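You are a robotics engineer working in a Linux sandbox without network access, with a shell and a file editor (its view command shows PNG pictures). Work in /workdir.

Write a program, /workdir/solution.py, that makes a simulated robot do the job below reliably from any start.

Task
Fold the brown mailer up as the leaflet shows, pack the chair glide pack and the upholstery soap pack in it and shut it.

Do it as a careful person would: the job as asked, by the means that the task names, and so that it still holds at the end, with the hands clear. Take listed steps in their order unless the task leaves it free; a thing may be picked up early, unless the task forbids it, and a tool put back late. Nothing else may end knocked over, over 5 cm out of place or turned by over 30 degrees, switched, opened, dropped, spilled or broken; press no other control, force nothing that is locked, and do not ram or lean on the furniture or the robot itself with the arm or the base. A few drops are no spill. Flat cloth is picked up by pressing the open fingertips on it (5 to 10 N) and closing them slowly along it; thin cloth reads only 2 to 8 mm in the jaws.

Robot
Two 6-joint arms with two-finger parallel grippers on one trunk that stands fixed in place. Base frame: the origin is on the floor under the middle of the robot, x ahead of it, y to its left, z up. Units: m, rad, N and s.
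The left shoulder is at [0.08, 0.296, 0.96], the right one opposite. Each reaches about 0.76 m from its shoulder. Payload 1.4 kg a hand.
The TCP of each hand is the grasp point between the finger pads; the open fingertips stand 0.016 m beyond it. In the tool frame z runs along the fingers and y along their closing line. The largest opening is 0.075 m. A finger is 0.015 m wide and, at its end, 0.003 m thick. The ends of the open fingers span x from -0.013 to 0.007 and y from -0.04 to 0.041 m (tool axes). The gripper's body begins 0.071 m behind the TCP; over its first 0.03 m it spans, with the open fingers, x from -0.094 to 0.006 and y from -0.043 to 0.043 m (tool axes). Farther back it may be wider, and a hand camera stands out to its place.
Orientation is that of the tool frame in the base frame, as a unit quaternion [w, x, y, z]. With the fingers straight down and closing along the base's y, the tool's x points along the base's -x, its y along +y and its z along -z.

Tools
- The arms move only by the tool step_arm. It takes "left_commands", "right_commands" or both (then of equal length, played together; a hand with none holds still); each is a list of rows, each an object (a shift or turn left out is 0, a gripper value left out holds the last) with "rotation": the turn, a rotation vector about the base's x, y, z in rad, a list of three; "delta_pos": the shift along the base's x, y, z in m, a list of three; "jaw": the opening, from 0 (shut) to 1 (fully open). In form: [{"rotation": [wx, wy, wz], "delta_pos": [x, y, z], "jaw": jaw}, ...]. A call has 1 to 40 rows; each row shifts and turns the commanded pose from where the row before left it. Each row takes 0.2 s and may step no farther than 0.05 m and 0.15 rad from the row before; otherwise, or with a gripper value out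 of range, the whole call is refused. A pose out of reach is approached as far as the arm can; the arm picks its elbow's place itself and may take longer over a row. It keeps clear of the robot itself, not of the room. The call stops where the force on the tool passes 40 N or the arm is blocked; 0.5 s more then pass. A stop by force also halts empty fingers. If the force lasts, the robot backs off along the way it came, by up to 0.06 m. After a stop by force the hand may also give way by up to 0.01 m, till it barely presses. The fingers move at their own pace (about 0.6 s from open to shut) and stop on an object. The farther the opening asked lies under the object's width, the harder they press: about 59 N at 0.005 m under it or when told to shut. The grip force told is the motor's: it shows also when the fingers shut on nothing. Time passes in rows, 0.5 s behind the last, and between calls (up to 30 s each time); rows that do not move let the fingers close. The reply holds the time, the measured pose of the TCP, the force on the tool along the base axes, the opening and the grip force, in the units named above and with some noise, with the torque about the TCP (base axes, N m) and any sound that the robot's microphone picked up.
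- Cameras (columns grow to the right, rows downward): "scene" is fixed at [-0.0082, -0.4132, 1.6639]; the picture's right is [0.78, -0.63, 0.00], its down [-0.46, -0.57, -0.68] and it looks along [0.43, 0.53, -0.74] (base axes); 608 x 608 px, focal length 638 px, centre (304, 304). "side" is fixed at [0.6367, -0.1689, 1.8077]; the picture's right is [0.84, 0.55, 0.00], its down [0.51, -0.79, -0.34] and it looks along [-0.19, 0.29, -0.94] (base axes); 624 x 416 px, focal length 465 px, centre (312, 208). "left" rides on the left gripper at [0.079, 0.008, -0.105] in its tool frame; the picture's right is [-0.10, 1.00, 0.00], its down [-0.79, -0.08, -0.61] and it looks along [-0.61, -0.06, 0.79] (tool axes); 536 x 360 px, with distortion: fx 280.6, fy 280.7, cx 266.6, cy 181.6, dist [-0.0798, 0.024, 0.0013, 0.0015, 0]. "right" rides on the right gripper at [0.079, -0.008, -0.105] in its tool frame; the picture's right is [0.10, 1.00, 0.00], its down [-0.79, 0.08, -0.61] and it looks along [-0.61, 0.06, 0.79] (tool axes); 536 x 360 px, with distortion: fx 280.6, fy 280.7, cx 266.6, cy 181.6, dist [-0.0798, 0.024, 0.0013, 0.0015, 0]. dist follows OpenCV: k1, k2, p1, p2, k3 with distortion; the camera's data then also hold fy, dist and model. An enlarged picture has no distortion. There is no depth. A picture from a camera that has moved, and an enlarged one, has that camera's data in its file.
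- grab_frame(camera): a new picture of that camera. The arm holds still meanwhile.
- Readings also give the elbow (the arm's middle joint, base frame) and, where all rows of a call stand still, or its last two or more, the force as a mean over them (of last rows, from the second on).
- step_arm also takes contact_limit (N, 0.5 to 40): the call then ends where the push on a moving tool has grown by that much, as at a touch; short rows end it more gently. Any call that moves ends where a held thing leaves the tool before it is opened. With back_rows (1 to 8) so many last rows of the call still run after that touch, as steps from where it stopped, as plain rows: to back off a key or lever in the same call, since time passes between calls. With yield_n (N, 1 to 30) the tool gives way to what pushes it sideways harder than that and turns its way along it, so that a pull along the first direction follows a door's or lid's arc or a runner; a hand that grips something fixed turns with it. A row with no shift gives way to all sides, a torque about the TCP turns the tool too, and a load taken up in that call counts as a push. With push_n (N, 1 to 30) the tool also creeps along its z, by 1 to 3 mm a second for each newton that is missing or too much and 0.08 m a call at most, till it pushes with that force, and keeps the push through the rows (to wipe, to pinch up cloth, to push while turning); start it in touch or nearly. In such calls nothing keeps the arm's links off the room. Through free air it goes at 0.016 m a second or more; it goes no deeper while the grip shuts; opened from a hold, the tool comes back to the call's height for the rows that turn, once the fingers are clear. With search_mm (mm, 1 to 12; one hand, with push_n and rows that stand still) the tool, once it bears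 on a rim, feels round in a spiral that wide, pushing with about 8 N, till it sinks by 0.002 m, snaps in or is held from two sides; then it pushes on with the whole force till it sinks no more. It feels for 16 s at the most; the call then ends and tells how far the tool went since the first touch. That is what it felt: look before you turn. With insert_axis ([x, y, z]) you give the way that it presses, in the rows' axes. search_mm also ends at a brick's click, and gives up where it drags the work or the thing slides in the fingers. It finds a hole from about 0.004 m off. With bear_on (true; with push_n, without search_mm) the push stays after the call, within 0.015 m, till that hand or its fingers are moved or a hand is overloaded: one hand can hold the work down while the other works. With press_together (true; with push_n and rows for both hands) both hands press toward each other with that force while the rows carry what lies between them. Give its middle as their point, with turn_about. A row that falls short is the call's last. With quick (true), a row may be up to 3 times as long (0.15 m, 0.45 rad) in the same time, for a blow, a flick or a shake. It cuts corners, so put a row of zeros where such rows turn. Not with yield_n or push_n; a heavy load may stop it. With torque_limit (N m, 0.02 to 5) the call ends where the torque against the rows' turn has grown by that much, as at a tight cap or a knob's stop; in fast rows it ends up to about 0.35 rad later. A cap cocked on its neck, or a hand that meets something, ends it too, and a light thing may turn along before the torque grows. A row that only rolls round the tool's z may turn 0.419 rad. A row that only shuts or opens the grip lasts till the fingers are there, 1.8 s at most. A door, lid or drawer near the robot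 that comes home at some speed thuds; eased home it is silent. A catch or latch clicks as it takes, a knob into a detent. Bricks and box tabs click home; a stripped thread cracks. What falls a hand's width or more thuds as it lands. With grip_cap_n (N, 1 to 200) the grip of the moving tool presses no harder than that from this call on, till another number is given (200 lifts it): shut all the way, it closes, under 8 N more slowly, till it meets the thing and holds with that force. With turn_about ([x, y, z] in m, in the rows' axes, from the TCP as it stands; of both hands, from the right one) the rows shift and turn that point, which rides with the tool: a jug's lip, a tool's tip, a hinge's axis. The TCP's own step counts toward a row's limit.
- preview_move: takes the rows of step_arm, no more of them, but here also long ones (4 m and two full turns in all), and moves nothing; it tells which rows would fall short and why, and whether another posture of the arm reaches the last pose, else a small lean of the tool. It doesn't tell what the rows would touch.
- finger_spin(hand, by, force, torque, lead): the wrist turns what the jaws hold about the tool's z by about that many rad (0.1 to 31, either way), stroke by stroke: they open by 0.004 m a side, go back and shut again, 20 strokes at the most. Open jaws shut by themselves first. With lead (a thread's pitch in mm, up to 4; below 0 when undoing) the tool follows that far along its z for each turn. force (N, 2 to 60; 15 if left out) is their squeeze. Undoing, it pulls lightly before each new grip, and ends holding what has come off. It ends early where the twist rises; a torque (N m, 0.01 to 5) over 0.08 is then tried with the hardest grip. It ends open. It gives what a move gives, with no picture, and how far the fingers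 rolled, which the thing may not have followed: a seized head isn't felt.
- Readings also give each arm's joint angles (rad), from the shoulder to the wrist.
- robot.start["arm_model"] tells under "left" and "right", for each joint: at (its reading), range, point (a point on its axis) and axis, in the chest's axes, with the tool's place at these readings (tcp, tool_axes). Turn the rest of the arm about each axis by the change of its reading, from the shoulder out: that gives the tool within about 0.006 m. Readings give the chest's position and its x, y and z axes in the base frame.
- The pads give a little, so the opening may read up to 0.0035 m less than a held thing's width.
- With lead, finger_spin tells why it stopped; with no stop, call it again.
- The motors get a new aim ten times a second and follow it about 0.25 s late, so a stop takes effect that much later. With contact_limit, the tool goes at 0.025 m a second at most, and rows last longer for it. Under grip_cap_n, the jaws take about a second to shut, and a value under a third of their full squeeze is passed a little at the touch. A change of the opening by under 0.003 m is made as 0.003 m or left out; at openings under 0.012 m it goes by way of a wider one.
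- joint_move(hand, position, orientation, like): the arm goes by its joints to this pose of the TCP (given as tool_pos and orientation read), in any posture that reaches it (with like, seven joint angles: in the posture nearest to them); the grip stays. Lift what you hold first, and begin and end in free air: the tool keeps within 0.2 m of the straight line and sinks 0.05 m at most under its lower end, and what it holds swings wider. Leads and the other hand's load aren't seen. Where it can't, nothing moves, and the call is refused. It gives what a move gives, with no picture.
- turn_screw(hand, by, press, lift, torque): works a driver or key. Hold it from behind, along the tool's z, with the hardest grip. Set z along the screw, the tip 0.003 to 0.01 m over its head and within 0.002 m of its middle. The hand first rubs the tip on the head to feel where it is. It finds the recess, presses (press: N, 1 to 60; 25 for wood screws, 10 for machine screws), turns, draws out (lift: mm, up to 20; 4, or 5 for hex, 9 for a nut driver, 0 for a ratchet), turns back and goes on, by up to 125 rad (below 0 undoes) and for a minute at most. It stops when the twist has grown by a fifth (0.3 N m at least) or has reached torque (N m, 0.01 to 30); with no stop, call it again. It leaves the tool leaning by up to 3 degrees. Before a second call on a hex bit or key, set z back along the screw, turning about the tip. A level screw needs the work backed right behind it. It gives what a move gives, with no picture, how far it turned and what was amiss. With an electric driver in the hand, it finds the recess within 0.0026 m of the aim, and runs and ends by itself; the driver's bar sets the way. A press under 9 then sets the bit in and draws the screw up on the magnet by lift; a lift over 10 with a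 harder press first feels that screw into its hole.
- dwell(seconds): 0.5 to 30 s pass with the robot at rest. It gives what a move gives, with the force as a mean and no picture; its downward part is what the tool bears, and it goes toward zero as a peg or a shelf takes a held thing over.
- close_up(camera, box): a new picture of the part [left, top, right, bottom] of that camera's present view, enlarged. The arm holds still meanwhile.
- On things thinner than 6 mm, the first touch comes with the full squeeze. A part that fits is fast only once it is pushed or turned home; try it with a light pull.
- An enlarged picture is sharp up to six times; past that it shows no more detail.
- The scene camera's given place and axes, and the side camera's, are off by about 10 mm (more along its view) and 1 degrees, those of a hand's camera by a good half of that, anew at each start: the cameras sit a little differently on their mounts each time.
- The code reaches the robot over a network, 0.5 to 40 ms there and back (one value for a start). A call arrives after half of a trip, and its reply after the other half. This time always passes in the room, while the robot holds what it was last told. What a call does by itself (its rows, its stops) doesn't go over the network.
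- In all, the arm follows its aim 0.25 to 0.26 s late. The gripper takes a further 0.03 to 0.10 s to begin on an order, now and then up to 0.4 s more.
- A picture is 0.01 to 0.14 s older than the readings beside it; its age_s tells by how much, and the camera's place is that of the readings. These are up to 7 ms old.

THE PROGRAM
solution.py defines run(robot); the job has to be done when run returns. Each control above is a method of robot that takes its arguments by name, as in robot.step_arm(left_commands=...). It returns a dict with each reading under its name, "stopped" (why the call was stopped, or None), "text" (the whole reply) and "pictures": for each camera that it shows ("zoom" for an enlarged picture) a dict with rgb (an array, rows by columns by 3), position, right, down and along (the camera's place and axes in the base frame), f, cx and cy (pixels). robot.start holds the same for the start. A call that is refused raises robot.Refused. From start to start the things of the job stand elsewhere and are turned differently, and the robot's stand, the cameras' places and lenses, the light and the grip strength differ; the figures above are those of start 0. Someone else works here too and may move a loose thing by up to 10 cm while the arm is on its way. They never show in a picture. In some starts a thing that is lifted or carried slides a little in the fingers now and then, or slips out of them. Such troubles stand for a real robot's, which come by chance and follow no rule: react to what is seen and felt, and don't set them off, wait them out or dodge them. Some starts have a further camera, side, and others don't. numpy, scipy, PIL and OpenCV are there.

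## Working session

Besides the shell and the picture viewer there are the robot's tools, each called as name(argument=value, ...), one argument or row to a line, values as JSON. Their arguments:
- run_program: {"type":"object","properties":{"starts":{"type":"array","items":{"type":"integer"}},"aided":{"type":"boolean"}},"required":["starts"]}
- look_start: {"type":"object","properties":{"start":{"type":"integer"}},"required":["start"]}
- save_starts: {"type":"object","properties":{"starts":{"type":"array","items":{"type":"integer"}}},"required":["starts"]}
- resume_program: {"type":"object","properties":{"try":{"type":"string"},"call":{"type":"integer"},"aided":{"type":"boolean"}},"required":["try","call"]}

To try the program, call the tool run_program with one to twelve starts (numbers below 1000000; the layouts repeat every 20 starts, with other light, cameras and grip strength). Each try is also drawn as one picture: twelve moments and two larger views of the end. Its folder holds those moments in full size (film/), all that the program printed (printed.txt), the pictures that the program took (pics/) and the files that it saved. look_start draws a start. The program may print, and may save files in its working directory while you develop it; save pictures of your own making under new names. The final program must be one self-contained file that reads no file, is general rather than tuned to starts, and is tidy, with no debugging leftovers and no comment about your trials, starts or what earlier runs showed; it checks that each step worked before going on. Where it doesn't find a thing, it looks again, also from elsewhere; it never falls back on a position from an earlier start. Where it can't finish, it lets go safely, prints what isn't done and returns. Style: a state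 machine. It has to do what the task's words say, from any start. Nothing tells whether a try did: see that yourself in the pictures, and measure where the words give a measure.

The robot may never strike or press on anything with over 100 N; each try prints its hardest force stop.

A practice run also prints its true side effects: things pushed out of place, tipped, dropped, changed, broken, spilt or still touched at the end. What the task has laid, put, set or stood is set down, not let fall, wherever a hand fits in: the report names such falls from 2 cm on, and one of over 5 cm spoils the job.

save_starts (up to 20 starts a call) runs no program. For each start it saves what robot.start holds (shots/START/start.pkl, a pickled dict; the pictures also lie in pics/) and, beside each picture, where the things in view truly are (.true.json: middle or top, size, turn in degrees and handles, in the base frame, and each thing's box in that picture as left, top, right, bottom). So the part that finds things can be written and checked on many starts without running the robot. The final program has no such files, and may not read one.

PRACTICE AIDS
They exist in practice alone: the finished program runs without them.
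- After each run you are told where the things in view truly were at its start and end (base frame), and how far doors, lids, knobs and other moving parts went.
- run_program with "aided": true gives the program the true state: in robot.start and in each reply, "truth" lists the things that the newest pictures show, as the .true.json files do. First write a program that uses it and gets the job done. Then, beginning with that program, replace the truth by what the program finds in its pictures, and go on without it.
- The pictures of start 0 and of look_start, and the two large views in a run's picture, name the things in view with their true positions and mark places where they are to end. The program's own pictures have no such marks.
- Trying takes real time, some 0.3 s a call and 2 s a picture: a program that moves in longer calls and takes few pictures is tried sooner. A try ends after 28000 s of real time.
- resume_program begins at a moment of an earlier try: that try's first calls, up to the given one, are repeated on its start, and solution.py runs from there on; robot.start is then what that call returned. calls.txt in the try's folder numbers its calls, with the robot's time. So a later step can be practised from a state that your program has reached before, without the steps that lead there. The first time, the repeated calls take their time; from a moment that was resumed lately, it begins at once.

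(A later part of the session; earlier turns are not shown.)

```bash
cd /workdir/dev; cat x_lib.py
```

```text
# ---- experiment helpers
import pickle,base64,zlib,time
np.set_printoptions(precision=4,suppress=True,linewidth=200)
half=[(0,-108),(5.5,-109.5),(9.5,-113.5),(11,-119),(90.3,-119)]+[(u,-v) for u,v in EAR[::-1]]+[(93.3,-56.5),(98,-57.8),(156.3,-57.8),(156.3,-53.9),(223,-50.6),(223,50.6),(156.3,53.9),(156.3,57.8),(98,57.8),(93.3,56.5)]+EAR+[(90.3,119.4),(82.5,119.4)]+WING+[(82.5,229.5),]+TUCK
OUT=np.array(half+[(-u,v) for u,v in half[::-1][:-1]])/1e3
SLOTS=[np.array([(u-2.2,v-11.7),(u-2.2,v+11.7),(u+2.2,v+11.7),(u+2.2,v-11.7)])/1e3 for u in(-86.3,86.3) for v in(-29.7,29.7)]
def samples(polys,step=0.004):
    P=[];N=[];I=[];k=0
    for poly in polys:
        for a,b in zip(poly,np.roll(poly,-1,0)):
            L=np.linalg.norm(b-a);k+=1
            if L<0.004: continue
            n=max(1,int((L-0.003)/step));t=(np.arange(n)+.5)/n
            d=(b-a)/L
            for s in t: P.append(a+d*(0.0015+s*(L-0.003)));N.append([d[1],-d[0]]);I.append(k)
    P=np.array(P);N=np.array(N);return np.c_[P,0*P[:,0]],np.c_[N,0*N[:,0]],np.array(I)
def brown(rgb):
    f=rgb.astype('f4');g=cv2.GaussianBlur(f,(0,0),1.5)+4
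    lr=np.log(g[...,0]/g[...,2]);lg=np.log(g[...,1]/g[...,2])
    n=np.percentile(lr,25);k=np.abs(lr-n)<0.08;n=np.median(lr[k]);m=np.median(lg[k])
    a=lr-n;b=lg-m
    mask=(a>0.25)&(b>0.35*a)&(b<0.85*a)&(a<0.9)
    return f[...,0]*0.7+f[...,1]*0.3-0.0*f[...,2],mask
def fit(c,Rc,t,P,N,valid,sched=(30,30,20,20,12,8,5,3,3,2,2),dbg=None):
    F,mask=brown(c['rgb']);mk=cv2.GaussianBlur(mask.astype('f4'),(0,0),1.0);Fs=cv2.GaussianBlur(F,(0,0),0.6)
    for L in sched:
        u=project(c,(Rc,t),P);T=np.cross(N,[0,0,1]);tt=project(c,(Rc,t),P+T*1e-4)-u;n0=project(c,(Rc,t),P+N*1e-4)-u
        n=np.c_[tt[:,1],-tt[:,0]];n/=np.linalg.norm(n,axis=1)[:,None]+1e-12;n*=np.sign((n*n0).sum(1))[:,None]
        s=np.arange(-L-1,L+1.01,0.5);X=u[:,None]+s[None,:,None]*n[:,None]
        sm=lambda im,o=1:map_coordinates(im,[X[...,1]-.5,X[...,0]-.5],order=o,mode='constant')
        V=sm(valid.astype('f4'))>0.99
        I=sm(mk if L>3 else Fs);g=(I[:,:-2]-I[:,2:])*V[:,:-2]*V[:,2:]
        if L>3: g=g*np.exp(-(s[1:-1]/L)**2*.5)
        j=np.clip(g.argmax(1),1,g.shape[1]-2);i=np.arange(len(j));a,b,d=g[i,j-1],g[i,j],g[i,j+1]
        r=s[1:-1][j]+0.5*np.clip(0.5*(a-d)/(a-2*b+d-1e-9),-1,1)
        good=(b>(0.15 if L>3 else 6))&(b>=a)&(b>=d)&(a!=0)&(d!=0)
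        J=np.zeros((len(P),6))
        for k in range(6):
            e=np.zeros(6);e[k]=1e-5;J[:,k]=((project(c,(turn(e[3:])@Rc,t+e[:3]),P)-u)*n).sum(1)/1e-5
        x=np.zeros(6);sig=max(0.4,L/5)
        for _ in range(6):
            w=good/(1+((r-J@x)/sig)**2)/sig**2;A=J.T@(J*w[:,None]);x=np.linalg.solve(A+np.diag([1/.003**2]*3+[1/.02**2]*3)*(1 if L>3 else 0.01),J.T@(w*r))
        Rc=turn(x[3:])@Rc;t=t+x[:3];r=r-J@x
    if dbg is not None:
        im=cv2.resize(c['rgb'][...,::-1],None,fx=2,fy=2,interpolation=cv2.INTER_CUBIC)
        for p,k in zip(project(c,(Rc,t),P),good): cv2.circle(im,(int(np.clip(p[0]*2,-9,9999)),int(np.clip(p[1]*2,-9,9999))),1,(0,255,0) if k else (0,0,255),-1)
        dbg.append(im)
    return Rc,t,A,r,good,n,w
FING=np.array([[(.005,0,.016),(-.008,0,.016),(.005,.002,.016),(-.008,.002,.016),(.007,.008,-.013),(-.036,.008,-.013),(-.036,0,-.013),(.007,0,-.013)],
 [(.007,.008,-.013),(-.036,.008,-.013),(-.036,0,-.013),(.007,0,-.013),(.008,.022,-.058),(-.085,.022,-.05),(-.085,0,-.05),(.008,0,-.058)]])
def hand_mask(arm,pic,grow=13):
    m=np.zeros(pic['rgb'].shape[:2],'u1');e=arm.errors;pose=(turn(e[33:36])@arm.mount[0],arm.mount[1]+e[30:33])
    for s in(1,-1):
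        for F in FING: cv2.fillConvexPoly(m,cv2.convexHull(project(pic,pose,(F+[0,arm.width/2,0])*[1,s,1]).astype('i4')),1)
    B=np.array([(x,y,z) for x in(.008,-.09) for y in(-.062,.062) for z in(-.056,-.075)])
    cv2.fillConvexPoly(m,cv2.convexHull(project(pic,pose,B).astype('i4')),1)
    return cv2.dilate(m,np.ones((grow,grow)))==0
def tool_axes(z,x):
    z=unit(z);x=unit(x-z*(np.array(x)@z));return np.column_stack([x,np.cross(z,x),z])
SHORT={'front wall':'F','back wall':'B','lid':'L','tuck flap':'T','left front ear':'lfe','right front ear':'rfe','left back ear':'lbe','right back ear':'rbe','left outer wall':'lo','right outer wall':'ro','left wall top':'lt','right wall top':'rt','left inner wall':'li','right inner wall':'ri','left lid wing':'lw','right lid wing':'rw'}
nums=lambda v:'('+','.join(f'{a:.0f}' for a in v)+')'
class X:
    def __init__(s,robot):
        s.robot=robot;s.arms={h:Arm(h,robot.start) for h in SIDE};s.L=s.arms['left'];s.R=s.arms['right'];s.obs={h:[] for h in SIDE};s.T={};s.see(robot.start);s.cams={c:p for c,p in robot.start['pictures'].items() if c not in SIDE};s.calls=0
        s.pose()
    def see(s,r):
        s.fresh=[t['name'] for t in r.get('truth',[])]
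        for t in r.get('truth',[]): s.T[t['name']]=t
    def pose(s):
        if DRY: return
        m=s.T['brown mailer'];s.C=vec(*m['centre'][:2],0.74);s.M=rot_z(rad(m['yaw']))
    def W(s,u,v,z): return s.C+s.M@vec(u,v,z)/1e3
    def loc(s,p): return (s.M.T@(p-s.C)*1e3).round(1)
    def tool(s,z,x): return s.M@tool_axes(vec(*z),vec(*x))
    def go(s,*paths,say=None,free=0,**k):
        q0=[p.arm.q for p in paths];ang=k.pop('ang',getattr(s,'ang',None))
        if DRY:
            w=check(s,paths,ang)
            if w: WARN.append(f'{say}: {w}')
        r=play(s.robot,s.arms.values(),*paths,**k);s.see(r);s.r=r
        if free:
            for p,q in zip(paths,q0): p.arm.learn_lag(q)
        for l in r['text'].splitlines():
            if any(w in l.lower() for w in('click','thud','crack','microphone')): print('   !!',l[:150])
        for k in r:
            if 'reach' in k or 'sound' in k or 'heard' in k or 'clear' in k: print('   !',k,r[k])
        if say is not None: print(say,*[f"{p.arm.hand[0]} {nums(s.loc(p.arm.tip()[0]))} d{nums(s.M.T@(p.arm.tip()[0]-p.tip)*1e3)}"+f" f{nums(s.M.T@felt(p.arm))}"  for p in paths],s.state())
        return r
    def state(s,all=False):
        m=s.T['brown mailer'];d=s.loc(vec(*m['centre']));dy=np.degrees(wrap(rad(m['yaw'])-np.arctan2(s.M[1,0],s.M[0,0])));old=s.__dict__.setdefault('old',{});o=[]
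        if 'brown mailer' not in s.fresh: o.append('?')
        if np.abs(d-[0,0,1.5]).max()>1.6 or abs(dy)>1.1 or m['tilt']: o.append(f"box{d} y{dy:.0f} t{m['tilt']}")
        for k,v in SHORT.items():
            a=s.T['brown mailer '+k]['now'] if 'brown mailer '+k in s.fresh else None
            for e in('left','right') if a is None and v in'BF' else():
                n=f"brown mailer {e} {k.split()[0]} ear"
                if n in s.fresh: d=s.M.T@s.T[n]['axis'];d=d*np.sign(d[2]+1e-9);a=np.degrees(np.arctan2(d[2],d[1]*(1 if v=='B' else -1)))%179.9
            if a is not None:
                if abs(a-(0 if all else old.get(v,0)))>=1: o.append(f'{v}={a:.0f}');old[v]=a
        return ' '.join(o)
    def shot(s,cam,P,half):
        c=s.cams[cam];u=project(c,camera_pose(c),P)[0];h=half*c['f']/((P-c['position'])@c['along']);H,W=c['rgb'].shape[:2];h=min(h,H/2);hw=h*W/H;u=np.clip(u,[hw,h],[W-hw,H-h])
        r=s.robot.close_up(camera=cam,box=[int(u[0]-hw),int(u[1]-h),int(u[0]+hw),int(u[1]+h)]);s.see(r);return r['pictures']['zoom']
    def calibrate(s,h,n=8):
        a=s.arms[h];rng=np.random.default_rng(1);P0,N0,_=samples([OUT]+SLOTS);P=s.W(0,0,3)+P0@s.M.T;N=N0@s.M.T;cand=[]
        while len(cand)<150:
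            tilt=rng.uniform(0,0.8);az=rng.uniform(-np.pi,np.pi);R=turn([tilt*np.cos(az),tilt*np.sin(az),0])@rot_z(rng.uniform(-2.2,2.2)+(0 if h=='left' else 1))@DOWN
            cam=R@[0.079,0,-0.105];d=R@[-0.3,0,0.95]
            if d[2]>-0.6: continue
            z=rng.uniform(0.81,0.9);aim=s.W(rng.uniform(-80,80),rng.uniform(-30,100),0);p=aim+d*(z+cam[2]-aim[2])/d[2]-cam;q=inverse(h,p,R);w=p-R@WRIST_TO_TCP
            if joint_margin(q)<0.12 or p[1]>0.33 or (p+cam)[0]<0.22 or (p+cam)[2]<0.84 or p[0]>s.C[0]+0.15 or w[1]>0.36 or w[0]<0.23 or w[0]>s.C[0]+0.18: continue
            cand.append((q,p,R))
        Q=np.array([c[0] for c in cand]);pick=[int(np.abs(Q-a.q).sum(1).argmin())]
        while len(pick)<n: pick.append(int(np.min([np.linalg.norm((Q-Q[i])*[1,1,1,1,1,.6],axis=1) for i in pick],0).argmax()))
        while pick:
            i=min(pick,key=lambda i:np.abs(Q[i]-a.q).max());pick.remove(i);q,p,R=cand[i];q0=a.q
            s.go(Path(a).grip(0).swing(p+R@TIP,R).wait(4),free=1)
            pic=s.robot.grab_frame(camera=h)['pictures'][h];R0,t0=a.camera_at(a.measured,a.way)
            Rc,t,A,r,good,_,_=fit(pic,R0,t0,P,N,hand_mask(a,pic))
            if good.sum()>100 and np.median(np.abs(r[good]))<0.3: s.obs[h].append((a.measured,a.way,Rc,t,gravity_torques(h,a.measured)));s.solve(a)
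            else: print('bad view',good.sum())
        print(h,'cal rms',s.solve(a))
    def solve(s,a):
        def f(e):
            o=[]
            for q,w,Rc,t,g in s.obs[a.hand]:
                R,p=a.camera_at(q,w,e,g);d=turn_of(Rc@R.T);o+=[(t-p+np.cross(d,R[:,2]*0.15))/0.0005,d/0.002]
            return np.concatenate(o+[(e-ERROR_MEAN)/ERROR_SPREAD])
        for _ in range(2):
            e=a.errors;r=f(e);J=np.array([(f(e+d*1e-6)-r)/1e-6 for d in np.eye(36)]).T;a.errors=e-np.linalg.lstsq(J,r,rcond=None)[0]
        return f(a.errors)[:-36].std().round(2)
    def save(s,name):
        d={k:v for k,v in s.__dict__.items() if k not in('robot','r','L','R','arms')};d['armd']={h:a.__dict__ for h,a in s.arms.items()}
        d['cams']={c:dict(p,rgb=np.zeros(p['rgb'].shape[:2],bool)) for c,p in s.cams.items()}
        pickle.dump(d,open(name+'.state','wb'));s.robot.dwell(seconds=0.5);print('saved',name)
    @staticmethod
    def load(robot,blob):
        d=pickle.loads(zlib.decompress(base64.b64decode(blob)));s=X.__new__(X);s.arms={}
        for h,v in d.pop('armd').items(): s.arms[h]=Arm.__new__(Arm);s.arms[h].__dict__.update(v)
        s.__dict__.update(d);s.robot=robot;s.L=s.arms['left'];s.R=s.arms['right'];return s
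def pry(x,arm,n,cam,jaw=.5):
    "n: push direction (mailer frame), cam: side of the camera"
    n=vec(*n);cam=vec(*cam);side=np.cross(n,EZ)
    def pose(P,al,be=0,ga=0):
        T=tool_axes(-EZ,cam);s=-np.sign(T[:,1]@n)
        T=turn(np.cross(n,cam)*rad(ga))@T
        T=turn(np.cross(EZ,cam)*rad(be))@T
        T=turn(side*rad(al))@T
        T=x.M@T
        return x.W(*P)-T@(vec(-.002,s*jaw*.0375,.016)-TIP)+EZ*.002*np.sin(rad(al)),T
    return pose
DRY=False;WARN=[]

def pad(x,P,T,n,jaw):
    "tip middle for which the pad that faces n has its end at P"
    s=-np.sign(T[:,1]@(x.M@vec(*n)));return x.W(*P)-T[:,1]*s*jaw*.0375
def hold(x,arm,u,v,z,cam=(0,-1,0),f=15):
    T=x.tool(z,cam);x.go(Path(arm).grip(0).swing(x.W(u,v,45),T).wait(2),free=1)
    x.go(Path(arm).line(x.W(u,v,3)).line(force=[0,0,-f],rows=3).wait(1))
def unhold(x,arm,h=.04):
    p=Path(arm).line(force=[0,0,0],rows=2);x.go(p.line(p.tip+EZ*h))
def look(x,u=0,v=40,h=.3): x.shot('side',x.W(u,v,0),h)
def guarded(f):
    def run(robot):
        x=X.load(robot,BLOB)
        try: f(x,x.L,x.R)
        except Unfinished as e:
            if DRY: raise
            print('UNFINISHED',e,x.state(1));look(x)
    return run
def aim(x,roll,pitch,spin=0):
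    "tool axes in the box frame: roll>0 leans the hand to +u, pitch>0 leans it to the front, spin about its own z"
    return x.M@turn(EY*rad(roll))@turn(EX*rad(pitch))@rot_z(rad(spin))@tool_axes(-EZ,-EY)
def carry(x,p,C,M,steps=8,speed=.05,pivot=None):
    "move the pinched box to a new pose"
    rel=x.M.T@(p.tip-x.C),x.M.T@p.tool;w=turn_of(M@x.M.T)
    for f in np.arange(1,steps+1)/steps:
        m=turn(f*w)@x.M;p.line(x.C+f*(C-x.C)+m@rel[0],m@rel[1],speed=speed)
    x.C,x.M=C,M;return p
def swivel(p,point,w,steps=6):
    t,T=p.tip,p.tool
    for f in np.arange(1,steps+1)/steps: r=turn(w*f);p.line(point+r@(t-point),r@T)
    return p
def pinch_inner(x,a,s,ang,roll,pitch):
    T=aim(x,s*roll,pitch);at=lambda r,t:x.W(s*(158+r*np.cos(rad(t))),0,1.5+r*np.sin(rad(t)))
    P=at(35,ang);x.go(Path(a).grip(.6).swing(P-T[:,2]*.055,T).wait(1),free=1)
    x.go(Path(a).line(P).grip(0,1).line(at(35,90-roll),rows=3).wait(3),say='pinch')
def let_go0(x,a,jaw=.6,h=.055):
    p=Path(a).grip(jaw,4);x.go(p.line(p.tip-p.tool[:,2]*h))

def felt(a):
    pts,ax,p,T=chain(a.hand,a.measured);J=np.cross(ax,p+T@TIP-pts);w=1/(LAG_SCATTER*STIFFNESS)
    return a.force+np.linalg.lstsq(J*w[:,None],STIFFNESS*(a.q-a.measured)*w,rcond=None)[0]
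```

```bash
cd /workdir/dev; cat x_steps.py
```

```text
HAND={1:'right',-1:'left'}
def flex(x,a,pts,make,opts,need=.12):
    "first of the options for which all points are well in reach"
    best=None
    for o in opts:
        m=min(joint_margin(a.joints_for(p,make(o))) for p in pts)
        if m>=need: return make(o)
        if best is None or m>best[0]: best=m,o
    return make(best[1])
def rise(p,z,x):
    "back out along the fingers to the height z"
    h=x.W(0,0,z)[2]-p.tip[2]
    return p.line(p.tip-p.tool[:,2]*h/-p.tool[2,2],speed=.1) if h>0 else p
def park(x,s,jaw=None):
    a=x.arms[HAND[s]];P=x.W(s*190,-20,135);p=Path(a).swing(P,flex(x,a,[P],lambda o:aim(x,s*25,o),(0,15,30)))
    if jaw is not None: p.grip(jaw)
    x.go(p.wait(2),free=1,say=None)
def press(x,s,u,v,f=8,roll=20,pitches=(0,10,20,30,40),spin=0):
    a=x.arms[HAND[s]];T=flex(x,a,[x.W(u,v,3),x.W(u,v,60)],lambda o:aim(x,s*roll,o,s*spin),pitches)
    x.go(Path(a).swing(x.W(u,v,3)-T[:,2]*.115,T).grip(0,3),free=1)
    x.go(Path(a).line(x.W(u,v,3),speed=.08).line(force=[0,0,-f],rows=2).wait(1))
def unpress(x,s): x.go(rise(Path(x.arms[HAND[s]]).line(force=[0,0,0],rows=2),100,x))
def raise_inner(x,s):
    a=x.arms[HAND[s]];J=.6;dz=0
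    T=flex(x,a,[x.W(s*u,0,z) for u,z in((210,0),(125,60))],lambda o:aim(x,s*4,o),(0,10,20,30,40))
    P=lambda u,z:pad(x,(s*u,0,z+dz),T,(-s,0,0),J);F=lambda f,d=0:x.M@[-s*f,0,-d]
    x.go(Path(a).grip(J).swing(P(229,50),T).wait(2),free=1)
    x.go(Path(a).line(P(229,8)).line(P(228,0),force=F(0,2.5),rows=4).line(P(224,0),force=F(3,2),rows=6).wait(2),say='in')
    dz=(a.tip()[0]-P(224,0))[2]*1e3
    x.go(Path(a).line(P(223,24),force=F(3),rows=5).wait(1),say='up')
    x.go(Path(a).line(P(223,13),force=F(2),rows=5).line(P(230,13),force=F(0),rows=5).line(P(228,0),force=F(0,2),rows=5).line(P(223,0),force=F(3,1),rows=6).wait(1))
    p=Path(a)
    for t in np.arange(5,101,5): p.line(P(160+63*np.cos(rad(t)),56*np.sin(rad(min(t,55)))),force=F(3 if t<70 else 1),rows=1)
    x.go(p.wait(2),say='raised')
    x.go(rise(Path(a).line(P(185,50),force=F(0)),100,x).wait(1),say='free')
def grab_inner(x,s,ang,pitch,v=0):
    a=x.arms[HAND[s]];T=aim(x,s*25,0);T=turn(T[:,1]*np.sign(T[:,1]@x.M@EX)*rad(pitch))@T;at=lambda r,t:x.W(s*(158+r*np.cos(rad(t))),v,1.5+r*np.sin(rad(t)))
    P=at(38,(ang+65)/2);x.go(Path(a).swing(P-T[:,2]*.07,T).grip(.6,3),free=1)
    x.go(Path(a).line(P).grip(0,1).line(at(38,65),rows=3).wait(3),say='pinch',grip_cap_n=20)
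def let_go(x,s,z=110,jaw=.6):
    p=Path(x.arms[HAND[s]]).grip(jaw,5);x.go(rise(p,z,x))
def pry(x,s,E,n,Ln,tops=(40,55),second=100,spin=0,tilts=(0,10,20,30),J=.6,N=4.5,lean=7):
    "E: edge point (u,v); n: inward direction; Ln: reach from the crease"
    a=x.arms[HAND[s]];n=vec(*n,0);H=vec(*E,0)+n*Ln;side=np.cross(n,EZ);ax=EX if abs(n[0])>.5 else EY*s
    make=lambda o:x.M@turn(side*rad(lean))@turn(ax*rad(o))@x.M.T@aim(x,0,0,spin)
    T=flex(x,a,[x.W(*(H-n*(Ln-15))),x.W(*(H+n*35+EZ*60))],make,tilts);dz=0
    P=lambda r,z:pad(x,H-n*r+EZ*(z+dz),T,n,J);F=lambda f,d=0,t=0:x.M@(n*f*np.cos(rad(t))-EZ*(d+f*np.sin(rad(t))))
    arc=lambda t,m=0:P(Ln*np.cos(rad(t)),Ln*np.sin(rad(t))-m)
    x.go(Path(a).grip(J).swing(P(Ln+6,50),T).wait(2),free=1)
    x.go(Path(a).line(P(Ln+6,8)).wait(1))
    for k,top in enumerate(tops):
        p=Path(a).line(P(Ln+5,0),force=F(0,2.5),rows=4).line(P(Ln,0),force=F(N,2),rows=5).wait(1)
        if k==0: x.go(p.wait(1),say='in');print(np.degrees(turn_of(x.M.T@a.tip()[1]@aim(x,0,0,spin).T@x.M)).round(1));p=Path(a)
        for t in np.linspace(0,top,6)[1:]: p.line(arc(t),force=F(N,0,t/2),rows=1)
        x.go(p.wait(4),say=f'lift{top}')
        x.go(Path(a).line(arc(top/2),force=F(1),rows=3).line(P(Ln+7,Ln*.35),force=F(0),rows=3).line(P(Ln+6,8),rows=2),say='rest')
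    if second:
        p=Path(a).line(P(Ln+5,1))
        for t in np.linspace(20,second,15): p.line(arc(t,Ln*.34-1),force=F(2*(t<60)),rows=1)
        x.go(p.wait(6),say='second');x.go(Path(a).line(arc(50,Ln*.3)))
    x.go(rise(Path(a),100,x).wait(1),say='free')
def wing_pose(x,s,th,el,yaw=0,depth=28,v=180):
    A,t=panel_frame('lid',{'back':th});U,r,n=(x.M@A).T
    back=x.M@vec(s*np.cos(rad(el))*np.cos(rad(yaw)),-np.cos(rad(el))*np.sin(rad(yaw)),np.sin(rad(el)))
    w=unit(back-r*(back@r));y=np.cross(w,r);T=np.column_stack([np.cross(y,-back),y,-back])
    if T[:,0]@r>0: T=T@rot_z(np.pi)
    return x.C+x.M@(A@vec(s*82.5,v,1.5)+t)/1e3+w*depth/1e3,T
def move(x,s,ang,cx,cy,pitch=10):
    grab_inner(x,s,ang,pitch*s);x.go(carry(x,Path(x.arms[HAND[s]]),vec(cx,cy,.74),rot_z(-HALF_PI)).wait(2));let_go(x,s);park(x,s);look(x);x.pose()
def WB(x,s,th):
    if s<0: return wing_pose(x,-1,th,np.interp(th,[0,112],[47,45]),15,26,180)
    return wing_pose(x,1,th,np.interp(th,[55,160],[30,33]),np.interp(th,[55,100,160],[5,10,30]),22,182)
def swing_back(x,s,a,b):
    p=Path(x.arms[HAND[s]])
    for t in np.linspace(a,b,int(abs(b-a)/5)+1)[1:]: p.line(*WB(x,s,t),rows=1)
    return p
def take_wing(x,s,th):
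    a=x.arms[HAND[s]];P,T=WB(x,s,th)
    if s>0: P=x.W(*on_panel('right wing',{'back':th,'right wing':8},104.5,182))
    x.go(Path(a).swing(P-T[:,2]*.07,T).grip(.7,3),free=1)
    x.go(Path(a).line(P).grip(0,4).line(WB(x,s,th)[0],rows=3).wait(2),say='pinch',grip_cap_n=3)
def drop_wing(x,s,a,b):
    p=swing_back(x,s,a,b).grip(.7,5);x.go(p.line(p.tip-p.tool[:,2]*.07).wait(2),say='off',grip_cap_n=20)
def fold_over(x,s,H,n,r,t0,t1,spin,lean,tilt=0,hold=25,z0=12):
    "closed finger takes a wall from t0 over to t1; H point on the crease, n inward"
    a=x.arms[HAND[s]];n=vec(*n,0);H=vec(*H,1.5);ax=EX if abs(n[0])>.5 else EY*s
    T=x.M@turn(np.cross(n,EZ)*rad(lean))@turn(ax*rad(tilt))@x.M.T@aim(x,0,0,spin)
    def P(t):
        c,sn=np.cos(rad(t)),np.sin(rad(t));d=-n*c+EZ*sn;o=-n*sn-EZ*c
        if t>=90: return x.W(*(H+d*r+o*1.5-n*3*sn))
        return x.W(*(H+d*np.interp(t,[50,90],[63,r])-n*5-EZ*np.interp(t,[50,90],[15,0])))
    S=P(t0)-x.M@n*.012;x.go(Path(a).swing(S+EZ*.06,T).grip(0,3),free=1);x.go(Path(a).line(S))
    for u,v in((t0,90),(90,t1)):
        p=Path(a)
        for t in np.linspace(u,v,13): p.line(P(t))
        x.go(p.wait(2),say=f'over{v}')
    x.robot.dwell(seconds=hold);p=Path(a)
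    for t in np.linspace(t1,95,7)[1:]: p.line(P(t))
    p.line(p.tip-x.M@n*.012);x.go(p.line(p.tip+EZ*.05).wait(2),say='left')
def grab(x,s,ang,twist=0,v=0,r=36):
    "pinch the hook that rests at ang; twist>0 leans the hand to the front"
    a=x.arms[HAND[s]];T=aim(x,s*(90-ang-4),0);y=T[:,1]*np.sign(T[:,1]@x.M@EX);T=turn(y*rad(twist))@T
    P=x.W(s*(157+r*np.cos(rad(ang+2))),v,1.5+r*np.sin(rad(ang+2)))
    x.go(Path(a).swing(P-T[:,2]*.07,T).grip(.5,3),free=1)
    x.go(Path(a).line(P).wait(1).grip(0,6),say='pinch',grip_cap_n=30)
def stick(x,c,m,B,t):
    "closed finger behind the tuck; base pose c,m; t tilt of the base"
    A,o=panel_frame('lid',{'back':B});w=B+t;el=np.interp(w,[100,150],[28,42]);yaw=np.interp(w,[55,155],[15,20])
    back=x.M@vec(np.cos(rad(el))*np.cos(rad(yaw)),-np.cos(rad(el))*np.sin(rad(yaw)),np.sin(rad(el)))
    cam=x.M@rot_x(rad(np.interp(w,[55,155],[20,70])))@-EY
    return c+m@(A@vec(52,250,np.interp(w,[55,120,155],[-14,-7,-3]))+o)/1e3,tool_axes(-back,cam)
SN={1:'right ',-1:'left '}
def wall_pose(x,s,th,u=45,r=28,roll=29,off=0):
    "pinch on the front wall that stands at th"
    A,t=panel_frame('front',{'front':th});return x.W(*(A@vec(s*u,-56.5-r,1.5-off)+t)),x.M@A@rot_x(HALF_PI)@x.M.T@aim(x,s*roll,0,s*90)
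def take_front(x,s,rest,u=50,f=10,ro=29):
    a=x.arms[HAND[s]];th=max(rest,min(rest+30,62));P,T=wall_pose(x,s,th,u,28,ro,off=28*np.tan(rad(th-rest)))
    x.go(Path(a).swing(P-T[:,2]*.055,T).grip(.55,3),free=1)
    x.go(Path(a).line(P).wait(1).grip(0,5).line(wall_pose(x,s,th,u,28,ro)[0],rows=3),say='pinch',grip_cap_n=200)
    p=Path(a).line(force=[0,0,-6],rows=2)
    for t in np.linspace(th,91,7)[1:]: p.line(*wall_pose(x,s,t,u,28,ro))
    x.go(p.line(force=[0,0,-f],rows=2).wait(2),say='upright')
EDGE=np.vstack([np.linspace([a,b,0],[c,d,-29],12) for a,b,c,d in((7,2,9,8),(7,-2,9,-8),(-6,2,-34,8),(-6,-2,-34,-8))]+[np.linspace([a,b,-29],[c,d,-70],12) for a,b,c,d in((9,8,10,22),(9,-8,10,-22),(-34,8,-83,22),(-34,-8,-83,-22))])
def touch(x,name,ang,u,v,T,gap=0):
    "tip place at which the shut fingers just touch the panel's outer face"
    A,t=panel_frame(name,ang);Q=EDGE@(A.T@x.M.T@T).T+[u,v,0];poly=PANELS[name][3].astype('f4')
    k=[cv2.pointPolygonTest(poly,(q[0],q[1]),False)>=0 for q in Q]
    return x.W(*(A@vec(u,v,-Q[k,2].max()-gap)+t)),x.M@A[:,2]
def fold_ear(x,s,e,B=84,top=160,hold=15,F=1.5):
    a=x.arms[HAND[s]];n=SN[s]+('back' if e>0 else 'front')+' ear';an=lambda t:{'back':B,'front':90,n:t,'right top':55,'left top':55}
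    def at(t,gap=0):
        if e>0: T=aim(x,s*np.interp(t,[0,35,50,65,160],[42,37,28,21,24]),np.interp(t,[0,20,50,65,160],[7,20,36,42,45]))
        else: T=aim(x,s*15,np.interp(t,[0,70,150],[21,18,12]))
        P,N=touch(x,n,an(t),s*(90.3+np.interp(t,[0,60],[40,36])),e*(56.5+34),T,gap);return P,T,N
    P,T,N=at(-3,7);W=P-T[:,2]*.035
    x.go(Path(a).swing(P-T[:,2]*.085,T).grip(0,3),free=1,ang=an(0));x.go(Path(a).line(W).line(P).wait(1),say='at',ang=an(0))
    for t0,t1 in((0,45),(45,100),(100,top)):
        p=Path(a)
        for t in np.linspace(t0,t1,7)[1:]: P,T,N=at(t);p.line(P,T,force=N*F*min(1,t/20))
        x.go(p.wait(2),say=f'ear{t1}',ang=an(t1))
    x.robot.dwell(seconds=hold);p=Path(a)
    for t in np.linspace(top,95,6)[1:]: P,T,N=at(t);p.line(P,T,force=N*F*max(0,t-110)/60)
    p.line(at(90,5)[0]);x.go(rise(p,110,x).wait(1),say='off',ang=an(90))
def fold_hook(x,s,rest,top=168,hold=15,F=3):
    a=x.arms[HAND[s]];n=SN[s]+'inner';an=lambda t:{'back':84,'front':90,SN[s]+'top':t*.93,n:t*.07,**{SN[s]+w+' ear':90 for w in('back','front')}}
    def at(t,gap=0):
        T=aim(x,s*np.interp(t,[50,100,160],[30,10,8]),25);P,N=touch(x,n,an(t),s*205,0,T,gap);return P,T,N
    P,T,N=at(rest,8);x.go(Path(a).swing(P-T[:,2]*.07,T).grip(0,3),free=1);x.go(Path(a).line(P))
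    for t0,t1 in((rest,110),(110,top)):
        p=Path(a)
        for t in np.linspace(t0,t1,7)[1:]: P,T,N=at(t);p.line(P,T,force=N*F*min(1,(t-rest)/70))
        x.go(p.wait(2),say=f'hook{t1}',ang=an(t1))
    x.robot.dwell(seconds=hold);p=Path(a)
    for t in np.linspace(top,105,6)[1:]: P,T,N=at(t);p.line(P,T,force=N*F*max(0,t-120)/60)
    p.line(at(100,6)[0]);x.go(rise(p,110,x).wait(1),say='off')
def jaws(x,s,Q,roll,w,pitch=28):
    "the outer pad's end at Q=(u,z), the other one w away"
    return x.W(s*(Q[0]-w/2*np.cos(rad(roll))),0,Q[1]+w/2*np.sin(rad(roll))),aim(x,s*roll,pitch)
def roll_side(x,s,F=2):
    a=x.arms[HAND[s]];h=x.arms[HAND[-s]];an=lambda t,k:{'back':84,'front':90,SN[s]+'outer':t,SN[s]+'top':k*.9,SN[s]+'inner':k*.1,**{SN[s]+w+' ear':90 for w in('back','front')}}
    P,T=jaws(x,s,(152,4),45,75);x.go(Path(a).swing(P-T[:,2]*.09,T).grip(1,3),free=1,ang=an(0,100))
    home=h.tip(True);f=h.force;x.go(swivel(Path(h).line(force=f*.3,rows=2),x.W(-s*93,0,0),x.M@EY*rad(-s*4),3).wait(2),say='tipped')
    x.go(Path(a).line(P).wait(1),say='under',ang=an(10,100))
    ph=Path(h).line(*home,force=f,rows=4);p=Path(a).wait(2)
    def arc(t): c,sn=np.cos(rad(t)),np.sin(rad(t));k=np.interp(t,[15,45],[13,2.5]);r=np.interp(t,[15,45,90],[57,50,48]);return (93.3+r*c+k*sn,1.5+r*sn-k*c),x.M@vec(-s*sn,0,c)*F
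    for t0,t1 in((15,50),(50,90)):
        for t in np.linspace(t0,t1,7)[1:]: Q,f=arc(t);p.line(*jaws(x,s,Q,45,75),force=f)
        x.go(p.wait(2),ph.wait(1),say=f'wall{t1}',ang=an(t1,100));p=Path(a);ph=Path(h)
    for ro,w in((37,70),(29,64),(21,58),(14,54),(9,50)): p.grip(w/75).line(*jaws(x,s,(95.5,50),ro,w))
    x.go(p.wait(2),say='level',ang=an(90,100));p=Path(a)
    for z,w,ro,f in((50,50,7,3),(42,49,6,5),(34,48,5,6),(26,46,4,7),(17,44,3,8),(8,42,2,8)): p.grip(w/75).line(*jaws(x,s,(95.5,z-w*np.sin(rad(ro))),ro,w),force=x.M@vec(-s*1.5,0,-f),rows=2)
    x.go(p.wait(3),say='down',ang=an(90,150));print('w',a.width)
    x.go(Path(a).line(force=[0,0,-2],rows=2).grip(.36).line(*jaws(x,s,(95.5,8),1,27),rows=3).wait(1),say='low')
    x.go(Path(a).grip(0).line(*jaws(x,s,(95.5,8),1,10),force=[0,0,0],rows=2).wait(6),say='squeeze',grip_cap_n=200);print('w',a.width)
    x.go(Path(a).wait(8),grip_cap_n=5,say='ease');x.go(Path(a).wait(20),grip_cap_n=1,say='eased')
    x.go(Path(a).grip(.35,5),say='open');x.go(rise(Path(a),120,x).wait(1),say='free',grip_cap_n=200)
def press_top(x,s,F=12):
    a=x.arms[HAND[s]];T=aim(x,s*10,15,s*90);P=x.W(s*88,0,67)
    x.go(Path(a).swing(P-T[:,2]*.05,T).grip(0,3),free=1);x.go(Path(a).line(P).line(force=[0,0,-F],rows=3).wait(4),say='top')
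    x.go(rise(Path(a).line(force=[0,0,0],rows=2),120,x),say='free')
def free_front(x,s):
    a=x.arms[HAND[s]];p=Path(a).line(force=[0,0,0],rows=2).grip(.4,4);x.go(p.line(p.tip-p.tool[:,2]*.07,speed=.1),say='let go');park(x,s)
def nudge_lid(x,s,B=62):
    a=x.arms[HAND[s]];T=aim(x,s*55,22,s*70);at=lambda B,z:x.W(*on_panel('lid',{'back':B},s*64,238,z))
    P=at(B,-20);x.go(Path(a).swing(x.W(s*160,0,200),T).swing(P-T[:,2]*.05,T).grip(0,3),free=1);p=Path(a).line(P)
    for t in np.linspace(B,97,6): p.line(at(t,-12))
    x.go(p.wait(3),say='nudged');p=Path(a).line(at(76,-16));x.go(p.line(p.tip-T[:,2]*.06));park(x,s)
BOX={'front':90,'back':90,**{SN[s]+n:a for s in(1,-1) for n,a in(('front ear',90),('back ear',90),('outer',90),('top',83),('inner',97))}}
def pinch_pose(x,name,ang,u,v,back,cam):
    "pinch on a panel at (u,v) of the flat blank; back: way from tip to hand, cam: side of the camera, both in the flat blank's plane"
    A,t=panel_frame(name,ang);return x.W(*(A@vec(u,v,1.5)+t)),x.M@A@tool_axes(-vec(*back,0),vec(*cam,0))
def fold_tuck(x,hold=15,back=25):
    a=x.R;g=rad(65);an=lambda t,l=0:dict(BOX,tuck=t,lid=l);at=lambda t,l:pinch_pose(x,'tuck',an(t,l),48,259.5,(np.sin(g),np.cos(g)),(np.cos(g),-np.sin(g)))
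    P,T=at(0,0);x.go(Path(a).swing(P-T[:,2]*.07,T).grip(.7,3),free=1,ang=an(0));x.go(Path(a).line(P).wait(1).grip(0,6),say='pinch',grip_cap_n=200)
    p=Path(a)
    for f in np.linspace(0,1,13)[1:]: p.line(*at(f*(80+back),-back*f))
    x.go(p.wait(2),say='tuck',ang=an(105,-25));x.robot.dwell(seconds=hold);p=Path(a)
    for f in np.linspace(0,1,7)[1:]: p.line(*at(80+back-f*(20+back),-back*(1-f)))
    p.grip(.5,4);x.go(p.line(p.tip-p.tool[:,2]*.07).wait(1),say='off')
def fold_wing(x,s,top=160,hold=15,F=2.3):
    a=x.arms[HAND[s]];n=SN[s]+'wing';an=lambda t:dict(BOX,tuck=60,**{n:t})
    def at(t,gap=0):
        T=aim(x,s*np.interp(t,[0,160],[46,55]),np.interp(t,[0,90,160],[10,35,50]));P,N=touch(x,n,an(t),s*121,182,T,gap);return P,T,N
    P,T,N=at(-5,12);x.go(Path(a).swing(P-T[:,2]*.06,T).grip(0,3),free=1,ang=an(0));x.go(Path(a).line(P).wait(1),say='at',ang=an(0))
    for t0,t1 in((0,45),(45,100),(100,top)):
        p=Path(a)
        for t in np.linspace(t0,t1,7)[1:]: P,T,N=at(t);p.line(P,T,force=N*F*min(1,t/20))
        x.go(p.wait(2),say=f'wing{t1}',ang=an(t1))
    x.robot.dwell(seconds=hold);p=Path(a)
    for t in np.linspace(top,90,6)[1:]: P,T,N=at(t);p.line(P,T,force=N*F*max(0,t-100)/60)
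    p.line(at(85,6)[0]);x.go(p.line(p.tip-T[:,2]*.05).wait(1),say='off',ang=an(90))
def straddle(x,s,Ld,Td,d,pitch,gap=0,lift=0,U=15,ro=20):
    an=dict(BOX,lid=Ld,tuck=Td);F=on_panel("tuck",an,s*U,229.5+d,0)+EZ*lift;A,t=panel_frame('lid',an);c=vec(0,np.cos(rad(pitch)),np.sin(rad(pitch)))
    w=float(np.clip((t-F)@A[:,2]/(c@A[:,2])+gap,10,72));return x.W(*(F+c*w/2)),x.M@rot_x(rad(pitch))@x.M.T@aim(x,s*ro,0,s*90),w/75
def shut(x,s,L0=0,T0=60):
    a=x.arms[HAND[s]];an=lambda l,t:dict(BOX,lid=l,tuck=t,**{'left wing':92,'right wing':92})
    P,T,j=straddle(x,s,L0,T0,40,6,20,lift=8);x.go(Path(a).grip(j).swing(P+EZ*.015+x.M@EX*s*.1,T).line(P+EZ*.015).wait(2),free=1,ang=an(L0,T0));x.go(Path(a).line(P))
    keys=[(L0,T0,40,6,20,0,0),(15,78,39,6,20,0,1.5),(30,93,38,6,13,.5,3),(42,110,37,7,1,1,4),(52,120,36,10,-1,1.5,4),(60,120,35,14,-1,1.5,3.5),(68,114,34,19,-1,1.5,3)]
    for k0,k1 in zip(keys,keys[1:]):
        p=Path(a)
        for f in(.25,.5,.75,1):
            l,t,d,pi,g,fh,fd=np.array(k0)*(1-f)+np.array(k1)*f;P,T,j=straddle(x,s,l,t,d,pi,g);p.grip(j).line(P,T,force=x.M@vec(0,fh,-fd),rows=2)
        x.go(p.wait(2),say=f'{k1[:2]} w{j*75:.0f}',ang=an(*k1[:2]))
    x.ang=None
    def rear(l,w,pi): Q=on_panel('lid',dict(BOX,lid=l),s*15,119.4+64,0);return x.W(*(Q-vec(0,np.cos(rad(pi)),np.sin(rad(pi)))*w/2)),straddle(x,s,0,0,0,pi)[1]
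    p=Path(a)
    for l,w,pi in((70,52,12),(72,62,7),(75,70,5),(82,70,5),(90,70,5)): p.grip(w/75).line(*rear(l,w,pi),force=[0,0,-4],rows=3)
    x.go(p.wait(3),say='down');x.go(Path(a).line(force=[0,0,-7],rows=2).wait(5),say='pressed');x.robot.dwell(seconds=20)
    x.go(rise(Path(a).line(force=[0,0,0],rows=2),150,x).wait(3),say='up')
def hold_side(x,s,f=10):
    a=x.arms[HAND[s]];T=aim(x,s*2,40);P=x.W(s*89.8,-17,43)
    x.go(Path(a).swing(P-T[:,2]*.08,T).grip(.5,3),free=1);x.go(Path(a).line(P).wait(1).grip(0,5).line(force=[0,0,-f],rows=3).wait(1),say='held',grip_cap_n=200)
```

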